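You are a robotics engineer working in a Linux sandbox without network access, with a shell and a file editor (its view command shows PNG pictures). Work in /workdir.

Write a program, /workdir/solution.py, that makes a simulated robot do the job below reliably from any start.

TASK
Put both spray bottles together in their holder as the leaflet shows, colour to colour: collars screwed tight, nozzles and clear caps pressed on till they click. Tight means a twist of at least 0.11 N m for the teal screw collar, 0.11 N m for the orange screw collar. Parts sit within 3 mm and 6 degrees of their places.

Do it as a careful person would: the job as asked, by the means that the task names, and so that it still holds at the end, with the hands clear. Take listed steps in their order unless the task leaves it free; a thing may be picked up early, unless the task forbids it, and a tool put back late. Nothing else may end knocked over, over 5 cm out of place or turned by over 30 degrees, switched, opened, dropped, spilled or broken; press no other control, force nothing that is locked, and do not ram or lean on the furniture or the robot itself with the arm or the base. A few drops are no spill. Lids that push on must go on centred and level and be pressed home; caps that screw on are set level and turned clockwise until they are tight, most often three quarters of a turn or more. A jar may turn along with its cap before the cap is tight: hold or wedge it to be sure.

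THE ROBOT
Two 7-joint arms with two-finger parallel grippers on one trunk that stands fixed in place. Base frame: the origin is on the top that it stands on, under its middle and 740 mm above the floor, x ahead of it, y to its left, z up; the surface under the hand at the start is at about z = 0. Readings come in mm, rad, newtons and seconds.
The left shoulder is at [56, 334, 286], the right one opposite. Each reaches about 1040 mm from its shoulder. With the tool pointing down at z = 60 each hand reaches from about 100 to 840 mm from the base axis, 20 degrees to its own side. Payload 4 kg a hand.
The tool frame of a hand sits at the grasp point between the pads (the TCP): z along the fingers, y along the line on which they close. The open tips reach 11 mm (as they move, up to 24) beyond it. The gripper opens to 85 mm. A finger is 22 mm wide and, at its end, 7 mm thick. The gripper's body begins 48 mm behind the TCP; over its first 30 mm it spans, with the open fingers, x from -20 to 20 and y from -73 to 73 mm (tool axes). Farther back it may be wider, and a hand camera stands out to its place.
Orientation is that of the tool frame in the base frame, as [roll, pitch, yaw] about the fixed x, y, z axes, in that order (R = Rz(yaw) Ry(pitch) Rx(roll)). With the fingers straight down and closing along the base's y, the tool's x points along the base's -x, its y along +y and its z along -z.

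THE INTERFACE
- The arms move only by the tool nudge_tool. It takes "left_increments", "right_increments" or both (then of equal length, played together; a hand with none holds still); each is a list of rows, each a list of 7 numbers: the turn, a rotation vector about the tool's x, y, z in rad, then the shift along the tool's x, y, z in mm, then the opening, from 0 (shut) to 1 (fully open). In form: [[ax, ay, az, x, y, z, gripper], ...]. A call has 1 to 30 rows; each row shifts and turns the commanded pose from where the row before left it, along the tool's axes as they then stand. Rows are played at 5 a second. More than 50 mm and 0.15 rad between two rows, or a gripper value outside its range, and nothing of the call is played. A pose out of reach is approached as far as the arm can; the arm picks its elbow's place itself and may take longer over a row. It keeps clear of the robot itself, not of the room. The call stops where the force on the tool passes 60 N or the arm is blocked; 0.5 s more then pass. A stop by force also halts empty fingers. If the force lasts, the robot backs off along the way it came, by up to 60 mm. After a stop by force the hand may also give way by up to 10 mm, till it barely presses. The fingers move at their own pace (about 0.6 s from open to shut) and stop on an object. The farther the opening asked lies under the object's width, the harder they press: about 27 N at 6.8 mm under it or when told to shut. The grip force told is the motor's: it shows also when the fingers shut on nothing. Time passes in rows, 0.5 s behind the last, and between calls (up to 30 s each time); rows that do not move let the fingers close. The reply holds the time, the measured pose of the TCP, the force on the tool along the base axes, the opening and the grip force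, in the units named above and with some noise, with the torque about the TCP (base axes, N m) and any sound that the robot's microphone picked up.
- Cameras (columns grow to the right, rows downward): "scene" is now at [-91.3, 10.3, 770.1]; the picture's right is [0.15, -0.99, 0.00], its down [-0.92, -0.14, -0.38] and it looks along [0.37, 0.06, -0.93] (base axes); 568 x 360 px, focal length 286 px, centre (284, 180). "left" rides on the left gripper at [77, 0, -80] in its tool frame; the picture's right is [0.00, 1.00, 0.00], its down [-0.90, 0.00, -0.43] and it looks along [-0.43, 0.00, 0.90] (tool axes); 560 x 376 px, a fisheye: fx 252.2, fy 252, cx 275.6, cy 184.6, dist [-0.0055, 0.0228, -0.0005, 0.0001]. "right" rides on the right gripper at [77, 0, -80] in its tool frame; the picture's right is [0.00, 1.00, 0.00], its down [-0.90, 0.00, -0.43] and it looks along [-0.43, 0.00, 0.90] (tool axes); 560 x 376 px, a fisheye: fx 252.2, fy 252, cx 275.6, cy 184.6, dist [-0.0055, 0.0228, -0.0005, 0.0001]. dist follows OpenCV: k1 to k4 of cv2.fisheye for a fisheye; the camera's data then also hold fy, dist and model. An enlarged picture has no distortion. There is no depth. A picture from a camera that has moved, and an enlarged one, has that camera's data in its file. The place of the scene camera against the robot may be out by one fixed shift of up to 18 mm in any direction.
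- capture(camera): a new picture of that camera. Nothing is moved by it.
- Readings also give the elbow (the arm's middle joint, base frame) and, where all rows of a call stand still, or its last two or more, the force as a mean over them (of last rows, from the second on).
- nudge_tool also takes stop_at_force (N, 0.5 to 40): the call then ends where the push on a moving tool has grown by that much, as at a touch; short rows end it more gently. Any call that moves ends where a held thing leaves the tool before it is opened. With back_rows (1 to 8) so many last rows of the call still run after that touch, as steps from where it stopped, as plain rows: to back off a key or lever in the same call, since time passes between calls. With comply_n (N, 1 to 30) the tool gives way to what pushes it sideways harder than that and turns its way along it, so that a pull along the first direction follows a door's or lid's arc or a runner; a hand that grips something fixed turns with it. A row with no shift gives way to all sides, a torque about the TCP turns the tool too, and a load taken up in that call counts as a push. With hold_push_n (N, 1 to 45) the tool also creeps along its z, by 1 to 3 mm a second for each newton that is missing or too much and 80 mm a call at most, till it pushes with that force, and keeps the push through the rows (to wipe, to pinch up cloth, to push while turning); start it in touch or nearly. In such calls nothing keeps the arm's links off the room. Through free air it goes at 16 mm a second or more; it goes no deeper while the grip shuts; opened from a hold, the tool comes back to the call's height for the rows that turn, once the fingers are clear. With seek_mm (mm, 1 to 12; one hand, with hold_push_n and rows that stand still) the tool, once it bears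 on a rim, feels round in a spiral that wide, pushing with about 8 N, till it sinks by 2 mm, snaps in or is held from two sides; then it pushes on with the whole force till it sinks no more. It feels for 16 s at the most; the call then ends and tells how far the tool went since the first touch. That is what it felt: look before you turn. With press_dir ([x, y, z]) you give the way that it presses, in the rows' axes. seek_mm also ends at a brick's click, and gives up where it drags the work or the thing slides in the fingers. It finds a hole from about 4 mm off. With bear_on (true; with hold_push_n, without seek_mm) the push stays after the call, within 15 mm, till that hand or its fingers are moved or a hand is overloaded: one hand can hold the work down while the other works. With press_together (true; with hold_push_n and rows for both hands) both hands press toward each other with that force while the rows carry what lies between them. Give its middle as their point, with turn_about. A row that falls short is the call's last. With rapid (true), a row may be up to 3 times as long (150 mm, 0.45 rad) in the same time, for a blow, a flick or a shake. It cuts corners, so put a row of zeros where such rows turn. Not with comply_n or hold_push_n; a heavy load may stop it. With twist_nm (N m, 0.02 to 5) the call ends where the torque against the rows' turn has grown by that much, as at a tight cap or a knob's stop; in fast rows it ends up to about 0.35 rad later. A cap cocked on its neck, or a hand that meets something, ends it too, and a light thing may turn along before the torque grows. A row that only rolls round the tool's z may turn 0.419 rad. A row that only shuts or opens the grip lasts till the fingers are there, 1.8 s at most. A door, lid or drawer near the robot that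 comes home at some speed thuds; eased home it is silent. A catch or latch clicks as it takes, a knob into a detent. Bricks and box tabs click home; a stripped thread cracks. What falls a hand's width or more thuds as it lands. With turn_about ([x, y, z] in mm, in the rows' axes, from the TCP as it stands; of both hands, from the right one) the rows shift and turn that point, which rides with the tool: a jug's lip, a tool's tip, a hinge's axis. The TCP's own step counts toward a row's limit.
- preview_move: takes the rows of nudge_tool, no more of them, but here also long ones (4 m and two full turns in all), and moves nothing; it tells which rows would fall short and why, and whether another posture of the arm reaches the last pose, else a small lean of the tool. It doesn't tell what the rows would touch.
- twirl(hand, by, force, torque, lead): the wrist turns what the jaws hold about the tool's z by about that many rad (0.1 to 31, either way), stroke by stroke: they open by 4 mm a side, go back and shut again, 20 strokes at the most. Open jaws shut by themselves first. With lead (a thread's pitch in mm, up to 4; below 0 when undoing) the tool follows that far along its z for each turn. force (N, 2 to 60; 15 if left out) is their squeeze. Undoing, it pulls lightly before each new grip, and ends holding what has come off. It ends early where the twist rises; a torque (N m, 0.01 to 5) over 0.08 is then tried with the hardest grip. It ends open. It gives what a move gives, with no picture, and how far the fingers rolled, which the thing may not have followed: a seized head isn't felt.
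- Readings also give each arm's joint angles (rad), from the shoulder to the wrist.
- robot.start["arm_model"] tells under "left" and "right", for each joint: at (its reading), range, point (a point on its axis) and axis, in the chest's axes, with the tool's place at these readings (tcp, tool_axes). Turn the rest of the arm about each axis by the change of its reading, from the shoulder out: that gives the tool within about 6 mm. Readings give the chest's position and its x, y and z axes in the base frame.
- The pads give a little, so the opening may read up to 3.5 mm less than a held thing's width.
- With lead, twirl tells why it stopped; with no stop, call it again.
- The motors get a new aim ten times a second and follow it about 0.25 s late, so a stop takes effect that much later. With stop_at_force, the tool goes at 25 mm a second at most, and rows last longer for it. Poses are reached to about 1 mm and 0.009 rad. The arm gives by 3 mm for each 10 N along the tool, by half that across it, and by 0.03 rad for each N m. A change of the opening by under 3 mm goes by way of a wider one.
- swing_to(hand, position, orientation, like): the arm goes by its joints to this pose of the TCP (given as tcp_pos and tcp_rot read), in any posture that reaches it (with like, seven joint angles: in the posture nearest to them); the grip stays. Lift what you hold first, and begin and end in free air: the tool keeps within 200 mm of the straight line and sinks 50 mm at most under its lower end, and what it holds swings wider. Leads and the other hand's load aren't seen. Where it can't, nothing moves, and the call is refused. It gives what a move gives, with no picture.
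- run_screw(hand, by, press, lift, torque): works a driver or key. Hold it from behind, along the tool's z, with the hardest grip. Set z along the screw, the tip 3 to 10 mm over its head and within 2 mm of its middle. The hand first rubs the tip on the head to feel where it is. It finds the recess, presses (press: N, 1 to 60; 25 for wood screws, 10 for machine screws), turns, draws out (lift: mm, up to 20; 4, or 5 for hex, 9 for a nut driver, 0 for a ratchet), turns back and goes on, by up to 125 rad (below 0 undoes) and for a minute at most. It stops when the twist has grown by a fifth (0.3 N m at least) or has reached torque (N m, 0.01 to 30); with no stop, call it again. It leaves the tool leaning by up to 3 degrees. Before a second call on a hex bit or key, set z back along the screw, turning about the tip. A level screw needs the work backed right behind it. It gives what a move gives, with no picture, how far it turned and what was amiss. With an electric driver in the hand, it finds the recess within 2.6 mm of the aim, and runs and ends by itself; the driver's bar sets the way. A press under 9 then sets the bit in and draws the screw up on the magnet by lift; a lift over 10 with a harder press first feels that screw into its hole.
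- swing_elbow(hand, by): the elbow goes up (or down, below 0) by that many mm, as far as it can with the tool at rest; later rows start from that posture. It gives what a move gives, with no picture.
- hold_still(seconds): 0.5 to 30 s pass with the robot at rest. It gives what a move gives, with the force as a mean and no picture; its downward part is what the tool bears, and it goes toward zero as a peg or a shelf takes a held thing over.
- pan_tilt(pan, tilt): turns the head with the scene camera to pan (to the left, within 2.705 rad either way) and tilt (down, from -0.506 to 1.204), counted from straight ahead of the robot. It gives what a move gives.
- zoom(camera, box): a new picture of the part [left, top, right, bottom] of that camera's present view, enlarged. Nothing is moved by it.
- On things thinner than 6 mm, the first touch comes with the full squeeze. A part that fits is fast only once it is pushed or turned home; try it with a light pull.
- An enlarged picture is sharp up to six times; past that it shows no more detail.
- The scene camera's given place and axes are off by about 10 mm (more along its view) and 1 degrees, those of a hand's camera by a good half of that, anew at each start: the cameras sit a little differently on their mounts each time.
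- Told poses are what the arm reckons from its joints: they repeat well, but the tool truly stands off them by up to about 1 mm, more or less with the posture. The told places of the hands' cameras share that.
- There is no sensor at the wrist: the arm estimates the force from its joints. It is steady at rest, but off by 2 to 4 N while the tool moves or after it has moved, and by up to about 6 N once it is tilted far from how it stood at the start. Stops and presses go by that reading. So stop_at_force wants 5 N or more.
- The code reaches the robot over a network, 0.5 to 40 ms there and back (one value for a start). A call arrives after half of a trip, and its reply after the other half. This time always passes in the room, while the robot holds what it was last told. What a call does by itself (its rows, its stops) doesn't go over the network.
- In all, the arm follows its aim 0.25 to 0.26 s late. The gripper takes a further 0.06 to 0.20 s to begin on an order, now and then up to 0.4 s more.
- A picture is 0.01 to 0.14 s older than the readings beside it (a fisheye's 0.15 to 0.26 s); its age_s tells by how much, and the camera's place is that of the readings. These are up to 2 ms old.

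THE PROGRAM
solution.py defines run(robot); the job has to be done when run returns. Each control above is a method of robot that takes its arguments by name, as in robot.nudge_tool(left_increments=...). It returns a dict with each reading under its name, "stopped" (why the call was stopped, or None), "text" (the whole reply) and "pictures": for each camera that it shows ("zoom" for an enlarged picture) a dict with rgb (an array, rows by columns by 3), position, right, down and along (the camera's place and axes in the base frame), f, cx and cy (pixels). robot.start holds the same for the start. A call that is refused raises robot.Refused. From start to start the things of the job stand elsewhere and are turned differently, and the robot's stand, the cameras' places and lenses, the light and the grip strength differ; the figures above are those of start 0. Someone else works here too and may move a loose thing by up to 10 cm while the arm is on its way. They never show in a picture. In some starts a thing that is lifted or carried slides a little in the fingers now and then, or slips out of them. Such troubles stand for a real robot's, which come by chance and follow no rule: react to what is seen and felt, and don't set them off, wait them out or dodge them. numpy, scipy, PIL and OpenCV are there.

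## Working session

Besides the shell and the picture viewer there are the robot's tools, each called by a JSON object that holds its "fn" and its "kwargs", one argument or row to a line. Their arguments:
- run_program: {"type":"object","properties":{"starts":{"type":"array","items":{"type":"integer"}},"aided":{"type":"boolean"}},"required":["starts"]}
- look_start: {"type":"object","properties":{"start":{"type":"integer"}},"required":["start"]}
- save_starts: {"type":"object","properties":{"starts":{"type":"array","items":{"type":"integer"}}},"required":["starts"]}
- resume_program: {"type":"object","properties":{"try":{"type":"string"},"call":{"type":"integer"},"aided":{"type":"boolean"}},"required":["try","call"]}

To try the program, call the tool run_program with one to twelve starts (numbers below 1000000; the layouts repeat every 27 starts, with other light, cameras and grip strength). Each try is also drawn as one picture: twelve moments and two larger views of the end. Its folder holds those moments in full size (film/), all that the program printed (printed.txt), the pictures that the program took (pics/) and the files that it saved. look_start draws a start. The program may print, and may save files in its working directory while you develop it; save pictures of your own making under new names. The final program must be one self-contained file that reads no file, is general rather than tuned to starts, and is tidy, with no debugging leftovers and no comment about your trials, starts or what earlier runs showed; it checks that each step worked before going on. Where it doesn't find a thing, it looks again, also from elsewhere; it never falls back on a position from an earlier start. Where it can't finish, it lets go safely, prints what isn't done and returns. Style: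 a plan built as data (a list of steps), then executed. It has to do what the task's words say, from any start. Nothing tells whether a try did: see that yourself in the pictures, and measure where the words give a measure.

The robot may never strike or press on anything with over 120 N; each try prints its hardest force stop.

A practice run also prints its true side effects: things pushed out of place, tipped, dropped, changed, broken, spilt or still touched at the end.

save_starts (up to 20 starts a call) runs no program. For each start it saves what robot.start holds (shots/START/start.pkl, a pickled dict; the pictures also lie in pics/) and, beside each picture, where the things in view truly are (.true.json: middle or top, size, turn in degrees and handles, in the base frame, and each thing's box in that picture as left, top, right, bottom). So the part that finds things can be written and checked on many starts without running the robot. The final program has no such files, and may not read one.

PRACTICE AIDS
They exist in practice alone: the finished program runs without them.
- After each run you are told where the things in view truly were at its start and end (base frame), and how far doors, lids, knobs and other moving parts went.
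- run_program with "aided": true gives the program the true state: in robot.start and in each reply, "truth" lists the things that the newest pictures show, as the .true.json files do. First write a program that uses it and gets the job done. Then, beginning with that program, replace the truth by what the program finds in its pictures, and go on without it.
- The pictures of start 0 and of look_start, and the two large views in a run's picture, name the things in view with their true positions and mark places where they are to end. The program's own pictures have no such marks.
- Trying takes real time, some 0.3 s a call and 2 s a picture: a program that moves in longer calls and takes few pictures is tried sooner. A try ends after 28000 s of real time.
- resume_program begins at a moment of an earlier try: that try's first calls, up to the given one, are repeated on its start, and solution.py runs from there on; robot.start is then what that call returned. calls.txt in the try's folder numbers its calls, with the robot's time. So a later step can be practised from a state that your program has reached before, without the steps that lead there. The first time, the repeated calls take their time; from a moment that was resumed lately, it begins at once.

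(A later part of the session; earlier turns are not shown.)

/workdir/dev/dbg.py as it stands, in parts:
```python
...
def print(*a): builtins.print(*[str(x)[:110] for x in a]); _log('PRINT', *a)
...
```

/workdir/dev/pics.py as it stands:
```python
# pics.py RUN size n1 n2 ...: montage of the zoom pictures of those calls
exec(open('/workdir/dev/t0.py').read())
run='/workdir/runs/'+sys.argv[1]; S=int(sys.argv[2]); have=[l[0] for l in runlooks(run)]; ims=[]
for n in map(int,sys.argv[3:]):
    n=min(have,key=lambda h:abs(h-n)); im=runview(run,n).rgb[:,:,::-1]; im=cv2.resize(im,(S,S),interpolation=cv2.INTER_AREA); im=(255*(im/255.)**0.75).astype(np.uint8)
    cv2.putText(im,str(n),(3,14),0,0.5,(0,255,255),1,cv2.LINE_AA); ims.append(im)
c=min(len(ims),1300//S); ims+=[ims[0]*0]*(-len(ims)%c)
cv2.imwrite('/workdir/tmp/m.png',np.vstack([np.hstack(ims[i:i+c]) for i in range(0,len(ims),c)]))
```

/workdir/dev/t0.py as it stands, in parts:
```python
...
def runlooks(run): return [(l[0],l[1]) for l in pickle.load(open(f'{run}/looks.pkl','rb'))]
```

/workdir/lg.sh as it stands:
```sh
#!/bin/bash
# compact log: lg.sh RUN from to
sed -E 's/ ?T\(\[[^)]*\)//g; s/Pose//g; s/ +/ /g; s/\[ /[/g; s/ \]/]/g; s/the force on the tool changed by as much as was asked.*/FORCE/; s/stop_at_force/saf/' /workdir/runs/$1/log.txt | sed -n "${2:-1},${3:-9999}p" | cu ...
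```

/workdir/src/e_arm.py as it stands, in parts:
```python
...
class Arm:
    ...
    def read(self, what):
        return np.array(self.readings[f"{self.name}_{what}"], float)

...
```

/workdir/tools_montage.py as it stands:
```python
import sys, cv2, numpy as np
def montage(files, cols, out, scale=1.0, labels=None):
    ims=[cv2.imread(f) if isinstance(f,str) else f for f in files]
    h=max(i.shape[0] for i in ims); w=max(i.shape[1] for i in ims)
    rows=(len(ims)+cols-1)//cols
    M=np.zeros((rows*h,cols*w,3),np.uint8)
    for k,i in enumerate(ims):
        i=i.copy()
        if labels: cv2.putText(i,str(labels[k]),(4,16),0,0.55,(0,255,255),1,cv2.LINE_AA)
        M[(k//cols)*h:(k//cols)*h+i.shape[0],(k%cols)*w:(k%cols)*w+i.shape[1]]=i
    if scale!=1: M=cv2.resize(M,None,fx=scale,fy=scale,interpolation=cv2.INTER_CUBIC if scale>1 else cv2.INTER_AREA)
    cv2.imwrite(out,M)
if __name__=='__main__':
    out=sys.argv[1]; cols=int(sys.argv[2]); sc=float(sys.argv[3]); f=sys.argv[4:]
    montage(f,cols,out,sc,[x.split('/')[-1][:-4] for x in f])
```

```bash
cd /workdir; ./lg.sh 045_start83 | grep -v NEWPOS | cut -c1-200 | head; python3 - <<'E'
exec(open('/workdir/dev/t0.py').read())
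print(runlooks('/workdir/runs/045_start83'))
E
python3 dev/pics.py 045_start83 320 6 9 13 16 19 30 33 36
```

```text
 0.0 #0 === STEP find the holder and the parts real 0
 26.6 #12 left [306.8 81.6 240.2] F [0.1, -0.5, -0.5] w 3.1 g 0.1 
 33.7 #20 PRINT find the holder and the parts: the left camera does not show the holder
 58.6 #39 PRINT find the holder and the parts: the left camera does not show the holder
 83.5 #58 PRINT find the holder and the parts: the left camera does not show the holder
 83.5 #58 === STEP clear the hands real 201
 90.8 #59 PRINT Not done: stand the teal bottle in the teal ring; stand the orange bottle in the orange ring; put a pump into the teal bottle; centre the pump on the teal bottle; put a pump 
 90.8 #59 END real 210
[(5, 'scene'), (6, 'scene'), (7, 'scene'), (8, 'scene'), (9, 'scene'), (10, 'scene'), (14, 'left'), (17, 'left'), (20, 'left'), (24, 'scene'), (25, 'scene'), (26, 'scene'), (27, 'scene'), (28, 'scene'), (29, 'scene'), (33, 'left'), (36, 'left'), (39, 'left'), (43, 'scene'), (44, 'scene'), (45, 'scene'), (46, 'scene'), (47, 'scene'), (48, 'scene'), (52, 'left'), (55, 'left'), (58, 'left')]
```

View /workdir/tmp/m.png

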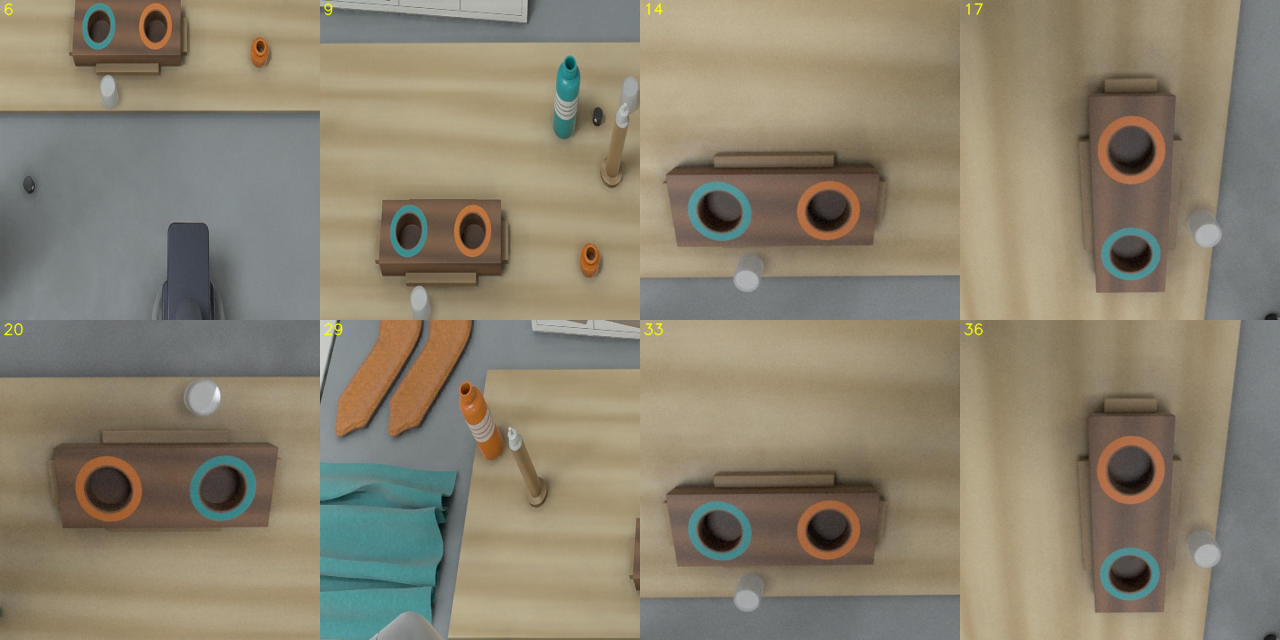

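```bash
cd /workdir && ls && wc -l src/*.py && cat dev/t0.py && grep -n "def \|^class " src/*.py
```

```text
build.sh
dev
last.sh
lg.sh
pics
runs
shots
solution.py
src
start0
tmp
tools_montage.py
tools_truth.py
   59 src/a_head.py
  107 src/b_shapes.py
  260 src/c_vision.py
  171 src/d_scene.py
  251 src/e_arm.py
  164 src/f_grasp.py
  584 src/g_job.py
 1596 total
import pickle,sys,time,glob
sys.path.insert(0,'/workdir')
from tools_montage import montage
for f in sorted(glob.glob('/workdir/src/[a-y]_*.py')): exec(compile(open(f).read(),f,'exec'))
np.set_printoptions(precision=2,suppress=True,linewidth=170)
def overlay(view,shape,pose,keep=None,crop=True,size=400,txt=''):
    _,px,n=view.trace(shape,pose,keep); c=view.project(pose.middle); h=max(np.hypot(shape.height/2,shape.radius)*1.15*view.scale(pose.middle),10) if crop else view.size[0]/2
    if crop and len(px): c=(px.min(0)+px.max(0))/2; h=(px.max(0)-px.min(0)).max()*0.62
    if not crop: c=view.size/2
    k=size/2/h; M=np.c_[np.eye(2)*k,size/2-k*c]; im=cv2.warpAffine(view.rgb[:,:,::-1].copy(),M,(size,size),flags=cv2.INTER_CUBIC)
    im=(255*(im/255.)**0.7).astype(np.uint8)
    for p in px@M[:,:2].T+M[:,2]: cv2.circle(im,tuple(int(v) for v in p*16),14,(255,0,255),-1,cv2.LINE_AA,4)
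    cv2.putText(im,txt,(3,14),0,0.5,(0,255,255),1,cv2.LINE_AA)
    return im
SH={'bottle':BOTTLE,'tube':PUMP_TOP,'collar':COLLAR,'nozzle':NOZZLE,'cap':CAP}
SH['tube']=PUMP_TOP
def kindof(t):
    n=t['name'].split(); 
    return {'bottle':n[0]+' bottle','collar':n[0]+' collar','cap':'cap','nozzle':'nozzle'}.get(n[-1]) if 'holder' not in t['name'] else None
def load(st):
    f=glob.glob(f'/workdir/runs/01[46]_start{st}/data.pkl')[0]; d=pickle.load(open(f,'rb'))
    d['H']=np.array([t for t in d['truth0'] if 'holder' in t['name']][0]['centre']); d['H'][2]=37
    from tools_truth import truth
    d['T']=[t for t in truth(st) if kindof(t)]
    return d
import json
def runview(run,n,mount=np.zeros(6)):
    """the zoom picture of my call number n in a run folder"""
    L=pickle.load(open(f'{run}/looks.pkl','rb')); F=sorted(glob.glob(f'{run}/pics/*_zoom.png'),key=lambda f:int(f.split('/')[-1].split('_')[0]))
    k=[l[0] for l in L].index(n); p=dict(L[k][2]); p['rgb']=cv2.imread(F[k])[:,:,::-1].copy(); return View(p,mount)
def runlooks(run): return [(l[0],l[1]) for l in pickle.load(open(f'{run}/looks.pkl','rb'))]
src/a_head.py:14:def unit(v):
src/a_head.py:18:def turn(rotation_vector):
src/a_head.py:22:def upright(axis):
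src/a_head.py:27:def heading(degrees):
src/a_head.py:31:def angle(a, b):
src/a_head.py:35:def gap(a, b):
src/a_head.py:41:class Pose:
src/a_head.py:48:    def tilt(self):
src/a_head.py:51:    def out_of(self, position, axes):
src/a_head.py:55:    def into(self, position, axes):
src/b_shapes.py:6:class Shape:
src/b_shapes.py:9:    def __init__(self, section, rims, clear=False):
src/b_shapes.py:19:    def drop(self, axis):
src/b_shapes.py:24:    def standing(self, place, z):
src/b_shapes.py:28:    def hidden(self, points, eye):
src/b_shapes.py:36:    def edges(self, pose, eye):
src/b_shapes.py:87:class Kind:
src/c_vision.py:3:class View:
src/c_vision.py:6:    def __init__(self, picture, mount=np.zeros(6)):
src/c_vision.py:15:    def remount(self, mount):
src/c_vision.py:19:    def project(self, points):
src/c_vision.py:23:    def on_level(self, pixels, z):
src/c_vision.py:29:    def scale(self, point):
src/c_vision.py:33:    def shows(self, pixels, margin=0):
src/c_vision.py:36:    def tones(self, blur):
src/c_vision.py:43:    def tint(self, name):
src/c_vision.py:64:    def cover(self, shape, pose, grow=0.0):
src/c_vision.py:75:    def trace(self, shape, pose, keep=None):
src/c_vision.py:83:    def probe(self, pixels, normals, reach):
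src/c_vision.py:103:def support(shape, pose, views, keep=None):
src/c_vision.py:115:def fit(shape, guess, views, play, axes=np.eye(3), reach=2.5, keep=None):
src/c_vision.py:140:def slide(shape, guesses, view, reach, keep=None):
src/c_vision.py:168:def spots(view, kind, least=0.12, hollow=False):
src/c_vision.py:180:def contrast(kind, pose, view):
src/c_vision.py:188:def rests(shape, view, pixel, ground):
src/c_vision.py:203:def lies(kind, view, pixel, ground):
src/c_vision.py:213:def identify(kind, views, guess, ground):
src/c_vision.py:229:def ring_edges(view, guess, reach):
src/c_vision.py:242:def calibrate(sightings, rings, ring_play):
src/c_vision.py:248:    def misses(values):
src/d_scene.py:8:class Thing:
src/d_scene.py:16:    def shows(self, points):
src/d_scene.py:20:class Frame:
src/d_scene.py:23:    def __init__(self, rings):
src/d_scene.py:29:    def point(self, ahead, across, z):
src/d_scene.py:32:    def measure(self, points):
src/d_scene.py:36:class Scene:
src/d_scene.py:39:    def __init__(self, rings):
src/d_scene.py:46:    def place_holder(self, rings):
src/d_scene.py:55:    def ground(self, points, margin=0.0):
src/d_scene.py:64:    def from_wall(self, points):
src/d_scene.py:67:    def within(self, points):
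src/d_scene.py:75:    def room(self, points, margin, but=()):
src/d_scene.py:95:    def in_sight(self, thing, eye):
src/d_scene.py:100:    def open_places(self):
src/d_scene.py:110:    def pump_astray(self):
src/d_scene.py:113:    def scan(self, view):
src/d_scene.py:136:    def scan_closely(self, view):
src/d_scene.py:142:    def note(self, thing):
src/d_scene.py:147:    def forget(self, thing):
src/d_scene.py:152:def find_rings(views):
src/d_scene.py:166:def sight(view, k, place, reach):
src/e_arm.py:11:class Trouble(Exception):
src/e_arm.py:16:def tool_axes(yaw, pitch=0.0):
src/e_arm.py:21:def fingertips(opening):
src/e_arm.py:27:def hand_points(opening=FULL_OPENING, shut=0.0):
src/e_arm.py:40:class Arm:
src/e_arm.py:41:    def __init__(self, robot, name, readings):
src/e_arm.py:52:    def read(self, what):
src/e_arm.py:55:    def place(self):
src/e_arm.py:58:    def holds(self):
src/e_arm.py:61:    def load_pose(self):
src/e_arm.py:64:    def outward(self, point):
src/e_arm.py:68:    def postures(self, position, axes):
src/e_arm.py:86:    def postures_toward(self, position, axes, onward):
src/e_arm.py:91:    def tool_at(self, joints):
src/e_arm.py:100:    def elbow(self, joints):
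src/e_arm.py:103:    def lifted(self, position, axes, load=None):
src/e_arm.py:110:    def reaches(self, scene, position, axes, load=None):
src/e_arm.py:121:    def call(self, control, **arguments):
src/e_arm.py:128:    def arrive(self, reply, position, axes, may_stop=False):
src/e_arm.py:137:    def dip(self, joints):
src/e_arm.py:142:    def swing_through(self, position, axes, joints, legs):
src/e_arm.py:155:    def swing_over(self, position, axes, onward):
src/e_arm.py:168:    def swing(self, position, axes, onward=None):
src/e_arm.py:175:    def move(self, position=None, axes=None, step=30.0, rest=0, **feel):
src/e_arm.py:187:    def shift(self, by, **how):
src/e_arm.py:190:    def play(self, rows, position, axes, **feel):
src/e_arm.py:198:    def steer(self, position, axes=None):
src/e_arm.py:208:    def settle(self):
src/e_arm.py:213:    def press(self, force, depth):
src/e_arm.py:220:    def grip(self, opening):
src/e_arm.py:224:    def let_go(self, spare=12.0):
src/e_arm.py:228:    def rise(self, aside=0.0):
src/e_arm.py:233:    def park(self):
src/e_arm.py:240:    def look(self, point, half):
src/f_grasp.py:8:class Grasp:
src/f_grasp.py:17:def lean(held):
src/f_grasp.py:22:def fit_to_mount(load):
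src/f_grasp.py:27:def ways_down(load, width):
src/f_grasp.py:49:def approaches(thing):
src/f_grasp.py:71:def between_pads(kind, held, width):
src/f_grasp.py:73:    def on_pads(points, spare=0):
src/f_grasp.py:77:    def on_axis(heights):
src/f_grasp.py:87:def choose_grasp(scene, arms, thing, failed=()):
src/f_grasp.py:122:def choose_stand(scene, arm, load):
src/f_grasp.py:137:def choose_resting_place(scene, arms, arm):
src/g_job.py:4:class Top:
src/g_job.py:13:    def shows(self, points):
src/g_job.py:18:class Seat:
src/g_job.py:45:class Job:
src/g_job.py:46:    def __init__(self, robot):
src/g_job.py:57:    def travel(self, arm, position, axes, alone=True):
src/g_job.py:66:    def handiest(self, point):
src/g_job.py:71:    def overview(self):
src/g_job.py:84:    def survey(self):
src/g_job.py:94:    def get_ready(self):
src/g_job.py:108:    def seek_holder(self):
src/g_job.py:117:    def tune(self, arm, rings):
src/g_job.py:137:    def vantage(self, thing):
src/g_job.py:149:    def inspect(self, lead):
src/g_job.py:181:    def window(thing):
src/g_job.py:188:    def pinpoint(shape, guess, views, shows, rises=(0,), play=(2, 2, 1, 0.02, 0.02, 0.02)):
src/g_job.py:195:    def leads(self, kind):
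src/g_job.py:197:        def known(least):
src/g_job.py:209:    def find(self, kind):
src/g_job.py:216:    def look_at_stack(self, arm, colour, top, rises=(0,), yaws=(-50, 50), alone=True):
src/g_job.py:236:    def look_at_load(self, arm):
src/g_job.py:243:        def shows(points):
src/g_job.py:247:        def best(swings, loose):
src/g_job.py:265:    def pick(self, thing):
src/g_job.py:307:    def set_down(self, arm):
src/g_job.py:324:    def fetch(self, kind):
src/g_job.py:333:    def line_up(self, arm, colour, seat):
src/g_job.py:347:    def lower_in(self, arm, colour, seat):
src/g_job.py:358:    def press_on(self, arm, colour, seat):
src/g_job.py:375:    def push_on(self, arm, thing):
src/g_job.py:383:    def find_on_stack(self, arm, colour, kind, top):
src/g_job.py:393:    def accept(self, thing, high):
src/g_job.py:402:    def settled(self, arm, colour, kind, seat, clicked=False):
src/g_job.py:417:    def mount(self, colour, kind, seat):
src/g_job.py:427:    def centre_pump(self, colour):
src/g_job.py:442:    def steady(self, arm, colour):
src/g_job.py:468:    def stroke(arm, by, **feel):
src/g_job.py:474:    def screw(self, arm, kind, collar):
src/g_job.py:504:    def tighten(self, colour):
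src/g_job.py:527:    def free_hands(self):
src/g_job.py:541:class Step:
src/g_job.py:561:def attempt(job, text, action, tries=8):
src/g_job.py:575:def run(robot):
```

```bash
cd /workdir && cat src/a_head.py src/b_shapes.py src/c_vision.py src/d_scene.py
```

```text
"""Puts two spray bottles together in their holder. Lengths are in mm, in the base frame."""
from dataclasses import dataclass
from functools import lru_cache
from itertools import product

import cv2
import numpy as np
from scipy.optimize import least_squares
from scipy.spatial.transform import Rotation

UP = np.array([0.0, 0.0, 1.0])


def unit(v):
    return v / np.maximum(np.linalg.norm(v, axis=-1, keepdims=True), 1e-9)


def turn(rotation_vector):
    return Rotation.from_rotvec(rotation_vector).as_matrix()


def upright(axis):
    """The shortest turn that takes the vertical to that axis."""
    return Rotation.align_vectors([axis], [UP])[0].as_matrix()


def heading(degrees):
    return np.array([np.cos(np.radians(degrees)), np.sin(np.radians(degrees)), 0.0])


def angle(a, b):
    return np.degrees(np.arccos(np.clip(unit(a) @ unit(b), -1, 1)))


def gap(a, b):
    """Distance between two points as seen from above."""
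    return np.linalg.norm((np.asarray(a)[..., :2] - np.asarray(b)[..., :2]), axis=-1)


@dataclass
class Pose:
    """Where a round part is: its middle, and its axis from foot to top."""
    middle: np.ndarray
    axis: np.ndarray
    score: float = 0.0

    @property
    def tilt(self):
        return angle(self.axis, UP)

    def out_of(self, position, axes):
        """This pose, given in a tool's frame, in the base frame."""
        return Pose(position + axes @ self.middle, axes @ self.axis, self.score)

    def into(self, position, axes):
        """This pose in a tool's frame."""
        return Pose(axes.T @ (self.middle - position), axes.T @ self.axis, self.score)


# ---------------------------------------------------------------- the parts

COLOURS = ("teal", "orange")


class Shape:
    """A solid of revolution: its section and its sharp rims, as (radius, height over the foot)."""

    def __init__(self, section, rims, clear=False):
        self.section = np.array(section, float)
        self.radius, self.height = self.section.max(0)
        self.rims = np.array(rims, float)
        self.clear = clear
        self.spacing = (self.radius + self.height / 4) / 14
        solid = np.zeros((int(self.height * 10) + 20, int(self.radius * 10) + 10), np.uint8)
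        cv2.fillPoly(solid, [np.round(self.section * 10 + [0, 10]).astype(np.int32)], 1)
        self.solid = cv2.erode(solid, np.ones((5, 5), np.uint8)) > 0

    def drop(self, axis):
        """How far its lowest point lies under its middle."""
        flat = np.sqrt(max(1 - axis[2] ** 2, 0))
        return (self.section[:, 0] * flat - (self.section[:, 1] - self.height / 2) * axis[2]).max()

    def standing(self, place, z):
        """Its pose when it stands upright at that place with its foot at height z."""
        return Pose(np.array([place[0], place[1], z + self.height / 2]), UP)

    def hidden(self, points, eye):
        """Which points the solid itself hides from the eye (both in its own axes)."""
        steps = 0.5 + np.linspace(0, 1, 40) ** 2 * np.hypot(self.height, 2 * self.radius)
        along = points[:, None] + unit(eye - points)[:, None] * steps[:, None]
        rows = np.clip(along[..., 2] * 10 + 10.5, 0, self.solid.shape[0] - 1).astype(int)
        columns = np.minimum(np.hypot(along[..., 0], along[..., 1]) * 10 + 0.5, self.solid.shape[1] - 1)
        return self.solid[rows, columns.astype(int)].any(1)

    def edges(self, pose, eye):
        """Points on the rims and on the outline that the eye sees, and the edges' directions there."""
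        foot = pose.middle - pose.axis * self.height / 2
        high = (eye - foot) @ pose.axis
        out = eye - foot - high * pose.axis + 1e-6
        wide = np.linalg.norm(out)
        axes = np.array([out / wide, np.cross(pose.axis, out / wide), pose.axis])
        sides = np.diff(self.section, axis=0)
        points, ways = [], []
        for k, (r, z) in enumerate(np.r_[self.rims, self.section[1:-1]]):
            a = np.linspace(0, 2 * np.pi, max(12, int(2 * np.pi * r / self.spacing)), endpoint=False)
            if k >= len(self.rims):  # a soft corner shows only where it is the outline
                if r == 0 or (self.rims == (r, z)).all(1).any():
                    continue
                facing = [dz * (wide * np.cos(a) - r) > dr * (high - z) for dr, dz in sides[k - len(self.rims):][:2]]
                a = a[facing[0] != facing[1]]
            points.append(np.c_[r * np.cos(a), r * np.sin(a), np.full_like(a, z)])
            ways.append(np.c_[-np.sin(a), np.cos(a), np.zeros_like(a)])
        for k, ((r, z), (dr, dz)) in enumerate(zip(self.section, sides)):
            cosine = (r + dr / dz * (high - z)) / wide if dz > 0 else 1
            if abs(cosine) < 0.98:
                sine = np.sqrt(1 - cosine ** 2)
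                count = int(np.ceil(dz * max(wide / np.hypot(wide, high), 0.3) / self.spacing))
                for outward in np.array([[cosine, sine, 0], [cosine, -sine, 0]]):
                    way = outward * dr + UP * dz
                    points.append(outward * r + UP * z + way * (np.arange(count)[:, None] + 0.5) / count)
                    ways.append(np.tile(unit(way), (count, 1)))
        points, ways = np.concatenate(points), np.concatenate(ways)
        seen = np.ones(len(points), bool) if self.clear else ~self.hidden(points, np.array([wide, 0, high]))
        return foot + points[seen] @ axes, ways[seen] @ axes


BOTTLE = Shape([(0, 0), (15.5, 0), (17, 1.3), (17, 76), (15.8, 81.8), (12.5, 85), (9.2, 86), (9.2, 98), (6.8, 98),
                (6.8, 84), (0, 84)], [(17.1, 35), (17.1, 62.5), (9.2, 98), (6.8, 98)])
PUMP = Shape([(0, 0), (1.25, 0), (1.25, 55), (4.75, 63), (4.75, 88), (9, 88), (9, 90), (6, 90), (6, 101),
              (5.2, 102), (1.9, 102), (1.9, 110), (0, 110)], [(6, 101), (1.9, 110)])
FLANGE, TUBE = 88.0, 2.5
PUMP_TOP = Shape([(0, 0), (9, 0), (9, 2), (6, 2), (6, 13), (5.2, 14), (1.9, 14), (1.9, 22), (0, 22)],
                 [(6, 13), (1.9, 22)])
COLLAR = Shape([(10, 0), (13.8, 0), (13.9, 15), (12.8, 16), (9.4, 16), (9.4, 22), (6.7, 22), (6.7, 14), (10, 14)],
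               [(10, 0), (13.9, 15), (9.4, 22), (6.7, 22)])
NOZZLE = Shape([(2.9, 0), (7.4, 0), (7.4, 12), (6.5, 13), (0, 13), (0, 7), (2.9, 7)],
               [(2.9, 0), (7.4, 0), (7.4, 12), (6.5, 13)])
SPRAY_HEAD = Shape([(0, 0), (13.8, 0), (13.9, 15), (12.8, 16), (9.4, 16), (9.4, 22), (6, 22), (6, 26.5), (7.4, 26.5),
                    (7.4, 38.5), (6.5, 39.5), (0, 39.5)], [(13.9, 15), (9.4, 22), (7.4, 38.5), (6.5, 39.5)])
CAP = Shape([(0, 26.7), (9.8, 26.7), (9.8, 0), (12.4, 0), (12.4, 27.6), (11, 30), (0, 30)],
            [(9.8, 0), (12.4, 0), (11, 30)], clear=True)
RING = Shape([(19.35, 0), (26, 0)], [(19.35, 0), (26, 0)], clear=True)


@dataclass(frozen=True)
class Kind:
    """A sort of part. Seen from near by, at least the share sure of its edges shows.

    It is gripped where it is so wide, within band; from above, the fingertips go down to tips."""
    name: str
    shape: Shape
    tint: str
    sure: float = 0.5
    width: float = 0.0
    band: tuple = (0, 0)
    tips: float = 0.0


BOTTLES = {colour: Kind(f"{colour} bottle", BOTTLE, colour, 0.48, 34, (30, 76), 56) for colour in COLOURS}
COLLARS = {colour: Kind(f"{colour} collar", COLLAR, colour, 0.5, 27.8, (0, 15), 2.5) for colour in COLOURS}
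CAPS = Kind("cap", CAP, "pale", 0.38, 24.8, (0, 27), 11)
NOZZLES = Kind("nozzle", NOZZLE, "dark", 0.55, 14.8, (0, 12), 2.5)
PUMPS = Kind("pump", PUMP, "pale", 0.48, 12, (90, 101), 92)
FALLEN_PUMPS = Kind("pump", PUMP, "pale", 0.48, 9.5, (3, 82))
KINDS = [*BOTTLES.values(), *COLLARS.values(), FALLEN_PUMPS, CAPS, NOZZLES]

# ---------------------------------------------------------------- pictures

class View:
    """An enlarged picture with its camera; mount is that camera's shift and turn from its told place."""

    def __init__(self, picture, mount=np.zeros(6)):
        self.rgb = picture["rgb"]
        self.told = np.array(picture["position"]), np.array([picture[k] for k in ("right", "down", "along")]).T
        self.f = picture["f"]
        self.centre = np.array([picture["cx"], picture["cy"]]) - 0.5
        self.size = np.array(self.rgb.shape[1::-1])
        self.blurred, self.tints = {}, {}
        self.remount(mount)

    def remount(self, mount):
        eye, axes = self.told
        self.eye, self.axes = eye + axes @ mount[:3], axes @ turn(mount[3:])

    def project(self, points):
        seen = (points - self.eye) @ self.axes
        return self.centre + self.f * seen[..., :2] / np.maximum(seen[..., 2:], 1)

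    def on_level(self, pixels, z):
        """The points at height z that these pixels show."""
        flat = (pixels - self.centre) / self.f
        rays = flat @ self.axes[:, :2].T + self.axes[:, 2]
        return self.eye + rays * (z - self.eye[2]) / rays[..., 2:]

    def scale(self, point):
        """Pixels for each mm at that point."""
        return self.f / max((point - self.eye) @ self.axes[:, 2], 1)

    def shows(self, pixels, margin=0):
        return ((pixels >= margin) & (pixels <= self.size - 1 - margin)).all(-1)

    def tones(self, blur):
        """The blurred picture on a log scale, so that an edge counts the same in light and shade."""
        blur = round(max(blur, 0.7) * 3) / 3
        if blur not in self.blurred:
            self.blurred[blur] = cv2.GaussianBlur(np.log(self.rgb.astype(np.float32) + 25), (0, 0), blur)
        return self.blurred[blur]

    def tint(self, name):
        """How much each pixel has that tint, from 0 to 1. Dark and pale count against the surroundings."""
        if name not in self.tints:
            red, green, blue = cv2.split(cv2.GaussianBlur(self.rgb.astype(np.float32), (0, 0), 1) + 4)
            if name == "teal":
                share = (np.minimum(green, 1.2 * blue) - red) / green * 4 - 1
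            elif name == "orange":
                share = np.minimum(0.68 - green / red, 0.52 - blue / red) * 7
            else:
                level = blue if name == "pale" else np.maximum(red, blue)
                shrink = 1 / max(self.scale(self.on_level(self.size / 2, 0)), 1)
                small = cv2.resize(level.clip(0, 255).astype(np.uint8), None, fx=shrink, fy=shrink)
                around = cv2.resize(cv2.medianBlur(small, 71 if name == "pale" else 45), tuple(self.size)) + 1.0
                if name == "pale":
                    grey = (np.minimum(red, blue) / np.maximum(red, blue) - 0.55) * 6
                    share = np.minimum((level / around - 1.05) * 5, grey)
                else:
                    share = np.minimum((0.88 - level / around) * 3.5, 2 - np.abs(red - blue) / around * 6)
            self.tints[name] = share.clip(0, 1).astype(np.float32)
        return self.tints[name]

    def cover(self, shape, pose, grow=0.0):
        """The pixels that a part covers, with so many mm round it."""
        circle = np.array([heading(a) for a in range(0, 360, 15)]) @ upright(pose.axis).T
        hoops = [self.project(pose.middle + pose.axis * (z - shape.height / 2) + r * circle) for r, z in shape.section]
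        mask = np.zeros(self.rgb.shape[:2], np.uint8)
        for pair in zip(hoops, hoops[1:] + hoops[:1]):
            hull = cv2.convexHull(np.concatenate(pair).astype(np.int32))
            cv2.fillConvexPoly(mask, hull, 1)
            cv2.polylines(mask, [hull], True, 1, int(2 * grow * self.scale(pose.middle)) + 1)
        return mask > 0

    def trace(self, shape, pose, keep=None):
        """The part's edges in this picture: points, their pixels and the normals there."""
        points, ways = shape.edges(pose, self.eye)
        if keep:
            points, ways = points[keep(points)], ways[keep(points)]
        pixels = self.project(points)
        return points, pixels, unit(self.project(points + 0.1 * ways) - pixels)[:, ::-1] * [1, -1]

    def probe(self, pixels, normals, reach):
        """Seeks an edge within reach of each pixel along its normal: how far off it is, and how sure (0 to 1)."""
        step = max(reach / 8, 0.6)
        offsets = np.arange(-12, 13) * step
        tones = self.tones(step)
        lines = [(pixels + normals[:, ::-1] * [side, -side])[:, None] + normals[:, None] * offsets[:, None]
                 for side in (-2 * step, 2 * step)]
        left, right = (cv2.remap(tones, line.astype(np.float32), None, cv2.INTER_LINEAR,
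                                 borderMode=cv2.BORDER_REPLICATE) for line in lines)
        mean = (left + right) / 2
        across = np.linalg.norm(mean[:, 4:] - mean[:, :-4], axis=2)
        clean = np.maximum(across - np.linalg.norm(left - right, axis=2)[:, 2:-2], 0)
        sure = (clean ** 2 / (clean ** 2 + 0.06 ** 2))[:, 1:-1]
        before, at, after = across[:, :-2], across[:, 1:-1], across[:, 2:]
        peak = offsets[3:-3] + step * np.clip((after - before) / np.maximum(4 * at - 2 * (before + after), 1e-6), -1, 1)
        sure = sure * ((at >= before) & (at > after))
        best = np.arange(len(pixels)), (sure * at ** 0.3 * np.exp(-(peak / reach) ** 2)).argmax(1)
        return peak[best], sure[best] * self.shows(pixels, 3)


def support(shape, pose, views, keep=None):
    """The share of the part's edges that the pictures show where they should be."""
    found = []
    for view in views:
        _, pixels, normals = view.trace(shape, pose, keep)
        slack = max(0.4 * view.scale(pose.middle), 1.0)
        if len(pixels):
            off, sure = view.probe(pixels, normals, 1.5 * slack)
            found.extend(sure * np.exp(-0.5 * (off / slack) ** 2))
    return np.sum(found) / (len(found) + 10)


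def fit(shape, guess, views, play, axes=np.eye(3), reach=2.5, keep=None):
    """Moves a guessed pose till the part's edges lie on those in the pictures.

    play is how far the guess may be out, along (mm) and about (rad) the given axes."""
    change, pose = np.zeros(6), guess
    for wide in np.r_[np.geomspace(reach, 0.6, 6), 0.6, 0.6]:
        normal, pull = np.diag(1 / np.square(play)), -change / np.square(play)
        for view in views:
            points, pixels, normals = view.trace(shape, pose, keep)
            if not len(points):
                continue
            scale = view.scale(pose.middle)
            reach_px = max(wide * scale, 1.5)
            off, sure = view.probe(pixels, normals, reach_px)
            moves = [np.tile(a, (len(points), 1)) for a in axes.T] + [np.cross(a, points - pose.middle) for a in axes.T]
            slopes = np.array([((view.project(points + 0.01 * m) - pixels) * normals).sum(1) * 100 for m in moves])
            weights = sure / (1 + (2 * off / reach_px) ** 2) ** 2 / reach_px ** 2
            normal += slopes * weights @ slopes.T
            pull += slopes @ (weights * off)
        change += np.linalg.solve(normal, pull)
        pose = Pose(guess.middle + axes @ change[:3], turn(axes @ change[3:]) @ guess.axis)
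    pose.score = support(shape, pose, views, keep)
    return pose


def slide(shape, guesses, view, reach, keep=None):
    """Shifts each guess level, by up to reach, to where its edges match the picture best. The best come first."""
< truncated lines 308-316 >
...n,) * 3)
    down, right = np.gradient(patch, axis=(0, 1))
    slopes = np.array([np.linalg.norm(right * np.cos(a) + down * np.sin(a), axis=2) for a in np.arange(8) * np.pi / 8])
    clean = np.fmax(slopes - np.roll(slopes, 4, axis=0), 0)
    maps = clean / (clean + 0.06)
    moved = []
    for guess in guesses:
        _, pixels, normals = view.trace(shape, guess, keep)
        bins = np.round(np.arctan2(normals[:, 1], normals[:, 0]) * 8 / np.pi).astype(int) % 8
        total = np.zeros((2 * far + 1,) * 2)
        for k, (u, v) in zip(bins, np.clip(np.round((pixels - corner) / step).astype(int), far, 2 * half - far)):
            total += maps[k, v - far:v + far + 1, u - far:u + far + 1]
        shift = (np.array(np.unravel_index(total.argmax(), total.shape))[::-1] - far) * step
        moved.append(Pose(view.on_level(view.project(guess.middle) + shift, guess.middle[2]), guess.axis,
                          total.max() / (len(bins) + 10)))
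    return sorted(moved, key=lambda pose: -pose.score)


def spots(view, kind, least=0.12, hollow=False):
    """The pixels where a patch of the kind's tint and size stands out, or a hollow one, the clearest first."""
    size = kind.shape.radius * view.scale(view.on_level(view.size / 2, 0))
    shrink = min(4 / size, 1)
    tint = cv2.resize(view.tint(kind.tint), None, fx=shrink, fy=shrink, interpolation=cv2.INTER_AREA)
    size *= shrink
    stands_out = cv2.GaussianBlur(tint, (0, 0), 0.7 * size) - cv2.GaussianBlur(tint, (0, 0), (0.25 if hollow else 2) * size)
    rows, columns = np.nonzero((stands_out == cv2.dilate(stands_out, np.ones((7, 7)))) & (stands_out > least))
    order = np.argsort(-stands_out[rows, columns])
    return (np.c_[columns, rows][order] + 0.5) / shrink


def contrast(kind, pose, view):
    """How much more of the kind's tint lies inside its outline than just outside."""
    inside = view.cover(kind.shape, pose)
    outside = view.cover(kind.shape, pose, 5) & ~view.cover(kind.shape, pose, 1)
    tint = view.tint(kind.tint)
    return tint[inside].sum() / (inside.sum() + 1) - tint[outside].sum() / (outside.sum() + 1)


def rests(shape, view, pixel, ground):
    """The ways in which a part may stand or lie at this pixel. A pump lies on its flange and the end of its tube."""
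    if shape is PUMP:
        flange = view.on_level(pixel, ground(view.on_level(pixel, 14)) + shape.radius)
        ends = [flange - FLANGE * heading(a) for a in range(0, 360, 4)]
        axes = [unit(flange - np.r_[end[:2], ground(end) + 1]) for end in ends]
        return [Pose(flange - axis * (FLANGE - shape.height / 2), axis) for axis in axes]
    long = shape.height > 4 * shape.radius
    axes = [UP, -UP] + [heading(a) for a in np.arange(0, 360, 7.5 if long else 15)]
    if not long:
        axes += [unit(UP + 0.45 * heading(a)) for a in range(0, 360, 45)]
    floors = [ground(view.on_level(pixel, 5 + shape.drop(axis))) for axis in axes]
    return [Pose(view.on_level(pixel, floor + shape.drop(axis)), axis) for axis, floor in zip(axes, floors)]


def lies(kind, view, pixel, ground):
    """The likeliest poses of a part of that kind at this pixel, the best first."""
    shape = kind.shape
    slid = slide(shape, rests(shape, view, pixel, ground), view, 4 + 0.35 * shape.height)
    tried = slid[:3] + [pose for pose in slid[3:] if abs(pose.axis[2]) == 1]
    tried += [Pose(slid[0].middle, -slid[0].axis)]
    poses = [fit(shape, pose, [view], [3, 3, 1.5, 0.1, 0.1, 0.1], reach=1.5 * shape.spacing + 1) for pose in tried]
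    return sorted(poses, key=lambda pose: -pose.score)


def identify(kind, views, guess, ground):
    """How the part near a guess rests, from pictures taken from different sides."""
    shape = kind.shape
    guesses = [pose for view in views for pose in lies(kind, view, view.project(guess.middle), ground)]
    guesses += [guess, Pose(guesses[0].middle, -guesses[0].axis)]
    poses = [fit(shape, guess, views, [3, 3, 3, 0.15, 0.15, 0.15], reach=2) for guess in guesses]
    pose = max(poses, key=lambda pose: pose.score * (1.03 if pose.tilt < 5 else 1))
    axis = np.sign(pose.axis[2]) * UP if abs(pose.axis[2]) > 0.995 else pose.axis
    axis = unit(axis * [1, 1, 0]) if abs(axis[2]) < 0.05 else axis
    level = ground(pose.middle) + shape.drop(axis)
    if abs(axis[2]) in (0, 1) and abs(level - pose.middle[2]) < 3.5:
        play = [2, 2, 0.01, 1e-4, 1e-4, 0.05]
        pose = fit(shape, Pose(np.r_[pose.middle[:2], level], axis), views, play, reach=1.5)
    return pose


def ring_edges(view, guess, reach):
    """Finds a ring of the holder near a guess: its pose, the pixels on its edges and their radii."""
    nearer = [Pose(guess + (view.eye - guess) * share, UP) for share in np.linspace(-0.135, 0.135, 7)]
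    ring = max((fit(RING, pose, [view], [3, 3, 25, 0.02, 0.02, 0.02], upright(unit(view.eye - pose.middle)))
                for pose in slide(RING, nearer, view, reach)[:3]), key=lambda pose: pose.score)
    points, pixels, normals = view.trace(RING, ring)
    radii = np.linalg.norm(points - ring.middle, axis=1)
    off, sure = view.probe(pixels, normals, max(0.6 * view.scale(guess), 1.5))
    good = (sure > 0.6) & (np.abs(off) < max(0.4 * view.scale(guess), 1))
    ring = Pose(view.on_level(view.project(ring.middle), guess[2]), UP, ring.score)
    return ring, (pixels + normals * off[:, None])[good], radii[good]


def calibrate(sightings, rings, ring_play):
    """The camera's mount, and the places of the rings, that explain all sightings (view, ring, pixels, radii).

    An arm's told place drifts a little with its height, so the rings may seem to drift too."""
    lowest = min(view.told[0][2] for view, *_ in sightings)

    def misses(values):
        found = [values[:3] / 12, values[3:6] / 0.015, values[6:10] / ring_play, values[10:] / 0.01]
        for view, k, pixels, radii in sightings:
            view.remount(values[:6])
            middle = rings[k][:2] + values[6 + 2 * k:][:2] + values[10:] * (view.told[0][2] - lowest)
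            found.append((gap(view.on_level(pixels, HOLDER_TOP), middle) - radii) / 1.5)
        return np.concatenate(found)

    solved = least_squares(misses, np.zeros(12), x_scale=[1] * 3 + [0.003] * 3 + [1] * 4 + [0.003] * 2)
    miss = 1.5 * misses(solved.x)[12:].std()
    return solved.x[:6], rings + np.c_[solved.x[6:10].reshape(2, 2), [0, 0]], miss


# ---------------------------------------------------------------- the work place

BOARD_TOP, TOWEL_TOP, HOLDER_TOP, STAND_TOP = 9.0, 20.0, 37.0, 101.0
CLEAR_HEIGHT = 180.0


@dataclass(eq=False)
class Thing:
    """A part and its pose. One that sits on a stand or on a bottle shows only above the height perch."""
    kind: Kind
    pose: Pose
    merit: float = 1.0
    perch: float = 0.0
    stack: str = ""

    def shows(self, points):
        return points[:, 2] > self.perch - 0.5 if self.perch else np.ones(len(points), bool)


class Frame:
    """Axes set by the holder's two rings: ahead, across to the left, and up."""

    def __init__(self, rings):
        across = unit(rings[0] - rings[1])
        across = across * np.sign(across[1])
        self.axes = np.array([np.cross(across, UP), across, UP]).T
        self.origin = rings.mean(0) * [1, 1, 0]

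    def point(self, ahead, across, z):
        return self.origin + self.axes @ [ahead, across, z]

    def measure(self, points):
        return np.moveaxis((points - self.origin) @ self.axes, -1, 0)


class Scene:
    """The board with its pump stands, the holder, and what has been seen on and round them."""

    def __init__(self, rings):
        self.board = self.holder = Frame(rings)
        self.rings = dict(zip(COLOURS, rings))
        self.stands = [self.board.point(75, side * 250, STAND_TOP) for side in (1, -1)]
        self.loose = [Thing(PUMPS, PUMP.standing(stand, STAND_TOP - FLANGE), 1, STAND_TOP) for stand in self.stands]
        self.built, self.shunned = [], []

    def place_holder(self, rings):
        """Notes where the holder is now; what stands in it has gone along."""
        for colour, ring in zip(COLOURS, rings):
            for thing in self.built:
                if thing.stack == colour:
                    thing.pose.middle += ring - self.rings[colour]
            self.rings[colour] = ring
        self.holder = Frame(rings)

    def ground(self, points, margin=0.0):
        """The height of the table, the board or the holder under these points, or within margin of them."""
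        level = 0.0
        for frame, middle, deep, wide, top in ((self.board, 75, 155, 360, BOARD_TOP), (self.holder, 0, 43, 96, 19),
                                               (self.holder, 0, 33, 86, HOLDER_TOP)):
            ahead, across, _ = frame.measure(points)
            level = np.where((np.abs(ahead - middle) < deep + margin) & (np.abs(across) < wide + margin), top, level)
        return level

    def from_wall(self, points):
        return self.board.measure(points)[1] + 620

    def within(self, points):
        """Which points are in front of the leaflet, off the wall and away from the robot's own columns."""
        ahead, across, z = self.board.measure(points)
        free = (self.from_wall(points) > 30) & ((ahead < 240 + 0.2 * z) | (np.abs(across) > 330) | (z > 290))
        for column, radius in (((60, 330), 50), ((60, -330), 50), ((0, 0), 62)):
            free &= gap(points, column) > radius
        return free

    def room(self, points, margin, but=()):
        """How high the lowest of these points stays over whatever is under it or within margin of that."""
        ahead, across, _ = self.board.measure(points)
        over_towel = (np.abs(ahead - 16) < 101 + margin) & (np.abs(across - 512) < 120 + margin)
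        level = np.maximum(self.ground(points, margin), over_towel * TOWEL_TOP)
        for stand in self.stands:
            distance = gap(points, stand) - margin
            level = np.maximum(level, np.where(distance < 10, STAND_TOP, np.where(distance < 17, 16, 0)))
        for thing in self.loose + self.built:
            if thing in but:
                continue
            shape, pose = thing.kind.shape, thing.pose
            lean = np.linalg.norm(pose.axis[:2])
            way = heading(np.degrees(np.arctan2(pose.axis[1], pose.axis[0])))
            along, aside = np.abs((points - pose.middle) @ np.array([way, [-way[1], way[0], 0]]).T).T
            beyond = np.maximum(along - shape.height / 2 * lean, 0) / (shape.radius * abs(pose.axis[2]) + margin + 0.01)
            under = np.hypot(beyond, aside / (shape.radius + margin)) < 1
            level = np.maximum(level, under * (pose.middle[2] + shape.drop(-pose.axis)))
        return (points[:, 2] - level).min()

    def in_sight(self, thing, eye):
        """Whether nothing stands between a part and an eye."""
        line = thing.pose.middle + unit(eye - thing.pose.middle) * np.arange(8, 120, 3)[:, None]
        return thing.perch > 0 or self.room(line, 3, [thing]) > 0

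    def open_places(self):
        """Places on the board, those with the most space round them first."""
        places = np.array([self.board.point(ahead, across, BOARD_TOP)
                           for ahead in range(-30, 151, 20) for across in range(-210, 211, 20)])
        edge = [self.holder.point(ahead, across, 0) for ahead in (-40, 40) for across in range(-90, 91, 30)]
        space = [gap(places, point) for point in edge + self.shunned] + [gap(places, stand) - 35 for stand in self.stands]
        space += [gap(places, thing.pose.middle) - thing.kind.shape.height / 2 for thing in self.loose]
        space = np.min(space, axis=0) * (self.ground(places) == BOARD_TOP)
        return places[np.argsort(-np.minimum(space, 75) + 0.05 * gap(places, self.board.origin))][:(space > 30).sum()]

    def pump_astray(self):
        return sum(thing.kind is PUMPS for thing in self.loose + self.built) < len(self.stands)

    def scan(self, view):
        """Notes the loose parts that a picture shows. Bigger parts come first and claim their pixels."""
        claimed = np.zeros(view.rgb.shape[:2], bool)
        known = [(RING, Pose(ring, UP)) for ring in self.rings.values()]
        known += [(PUMP_TOP, PUMP_TOP.standing(stand, STAND_TOP)) for stand in self.stands]
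        for shape, pose in known + [(thing.kind.shape, thing.pose) for thing in self.built]:
            claimed |= view.cover(shape, pose, 2)
        found = []
        for kind in KINDS:
            for pixel in spots(view, kind)[:12] if kind is not FALLEN_PUMPS or self.pump_astray() else []:
                column, row = pixel.astype(int)
                point = view.on_level(pixel, 15)
                if claimed[row, column] or point[0] < 0 or not self.within(point):
                    continue
                pose = lies(kind, view, pixel, self.ground)[0]
                merit = pose.score * contrast(kind, pose, view)
                if merit > 0.2 and pose.score > 0.4:
                    found.append(Thing(kind, pose, merit))
                    claimed |= view.cover(kind.shape, pose, 1)
        for thing in found:
            self.note(thing)
        return found

    def scan_closely(self, view):
        """Scans a picture taken from near by. Shadows may pass for nozzles from afar: doubtful ones have to show anew."""
        self.loose = [thing for thing in self.loose if thing.kind is not NOZZLES or thing.merit > 0.35
                      or not view.shows(view.project(thing.pose.middle), 40)]
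        return self.scan(view)

    def note(self, thing):
        """Adds a loose part, in place of an earlier sighting of it."""
        self.forget(thing)
        self.loose.append(thing)

    def forget(self, thing):
        self.loose = [other for other in self.loose if other.kind is not thing.kind
                      or gap(other.pose.middle, thing.pose.middle) > 6 + thing.kind.shape.radius]


def find_rings(views):
    """The holder's two rings in pictures of the table, as (view, place) for each colour; None if they are not there."""
    found = {colour: [] for colour in COLOURS}
    for colour, candidates in found.items():
        for view, hollow in product(views, (True, False)):
            for pixel in spots(view, Kind("ring", RING, colour), 0.05, hollow)[:6]:
                ring = ring_edges(view, view.on_level(pixel, HOLDER_TOP), 26)[0]
                if ring.score > 0.45:
                    candidates.append((view, ring))
    pairs = [(a, b) for a in found["teal"] for b in found["orange"] if abs(gap(a[1].middle, b[1].middle) - 90) < 8]
    best = max(pairs, key=lambda pair: pair[0][1].score + pair[1][1].score, default=None)
    return best and [(view, ring.middle) for view, ring in best]


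def sight(view, k, place, reach):
    """One ring in one picture, as calibrate takes it; an empty list if it does not show."""
    ring, pixels, radii = ring_edges(view, place, reach)
    return [(view, k, pixels, radii)] if ring.score > 0.45 else []
```

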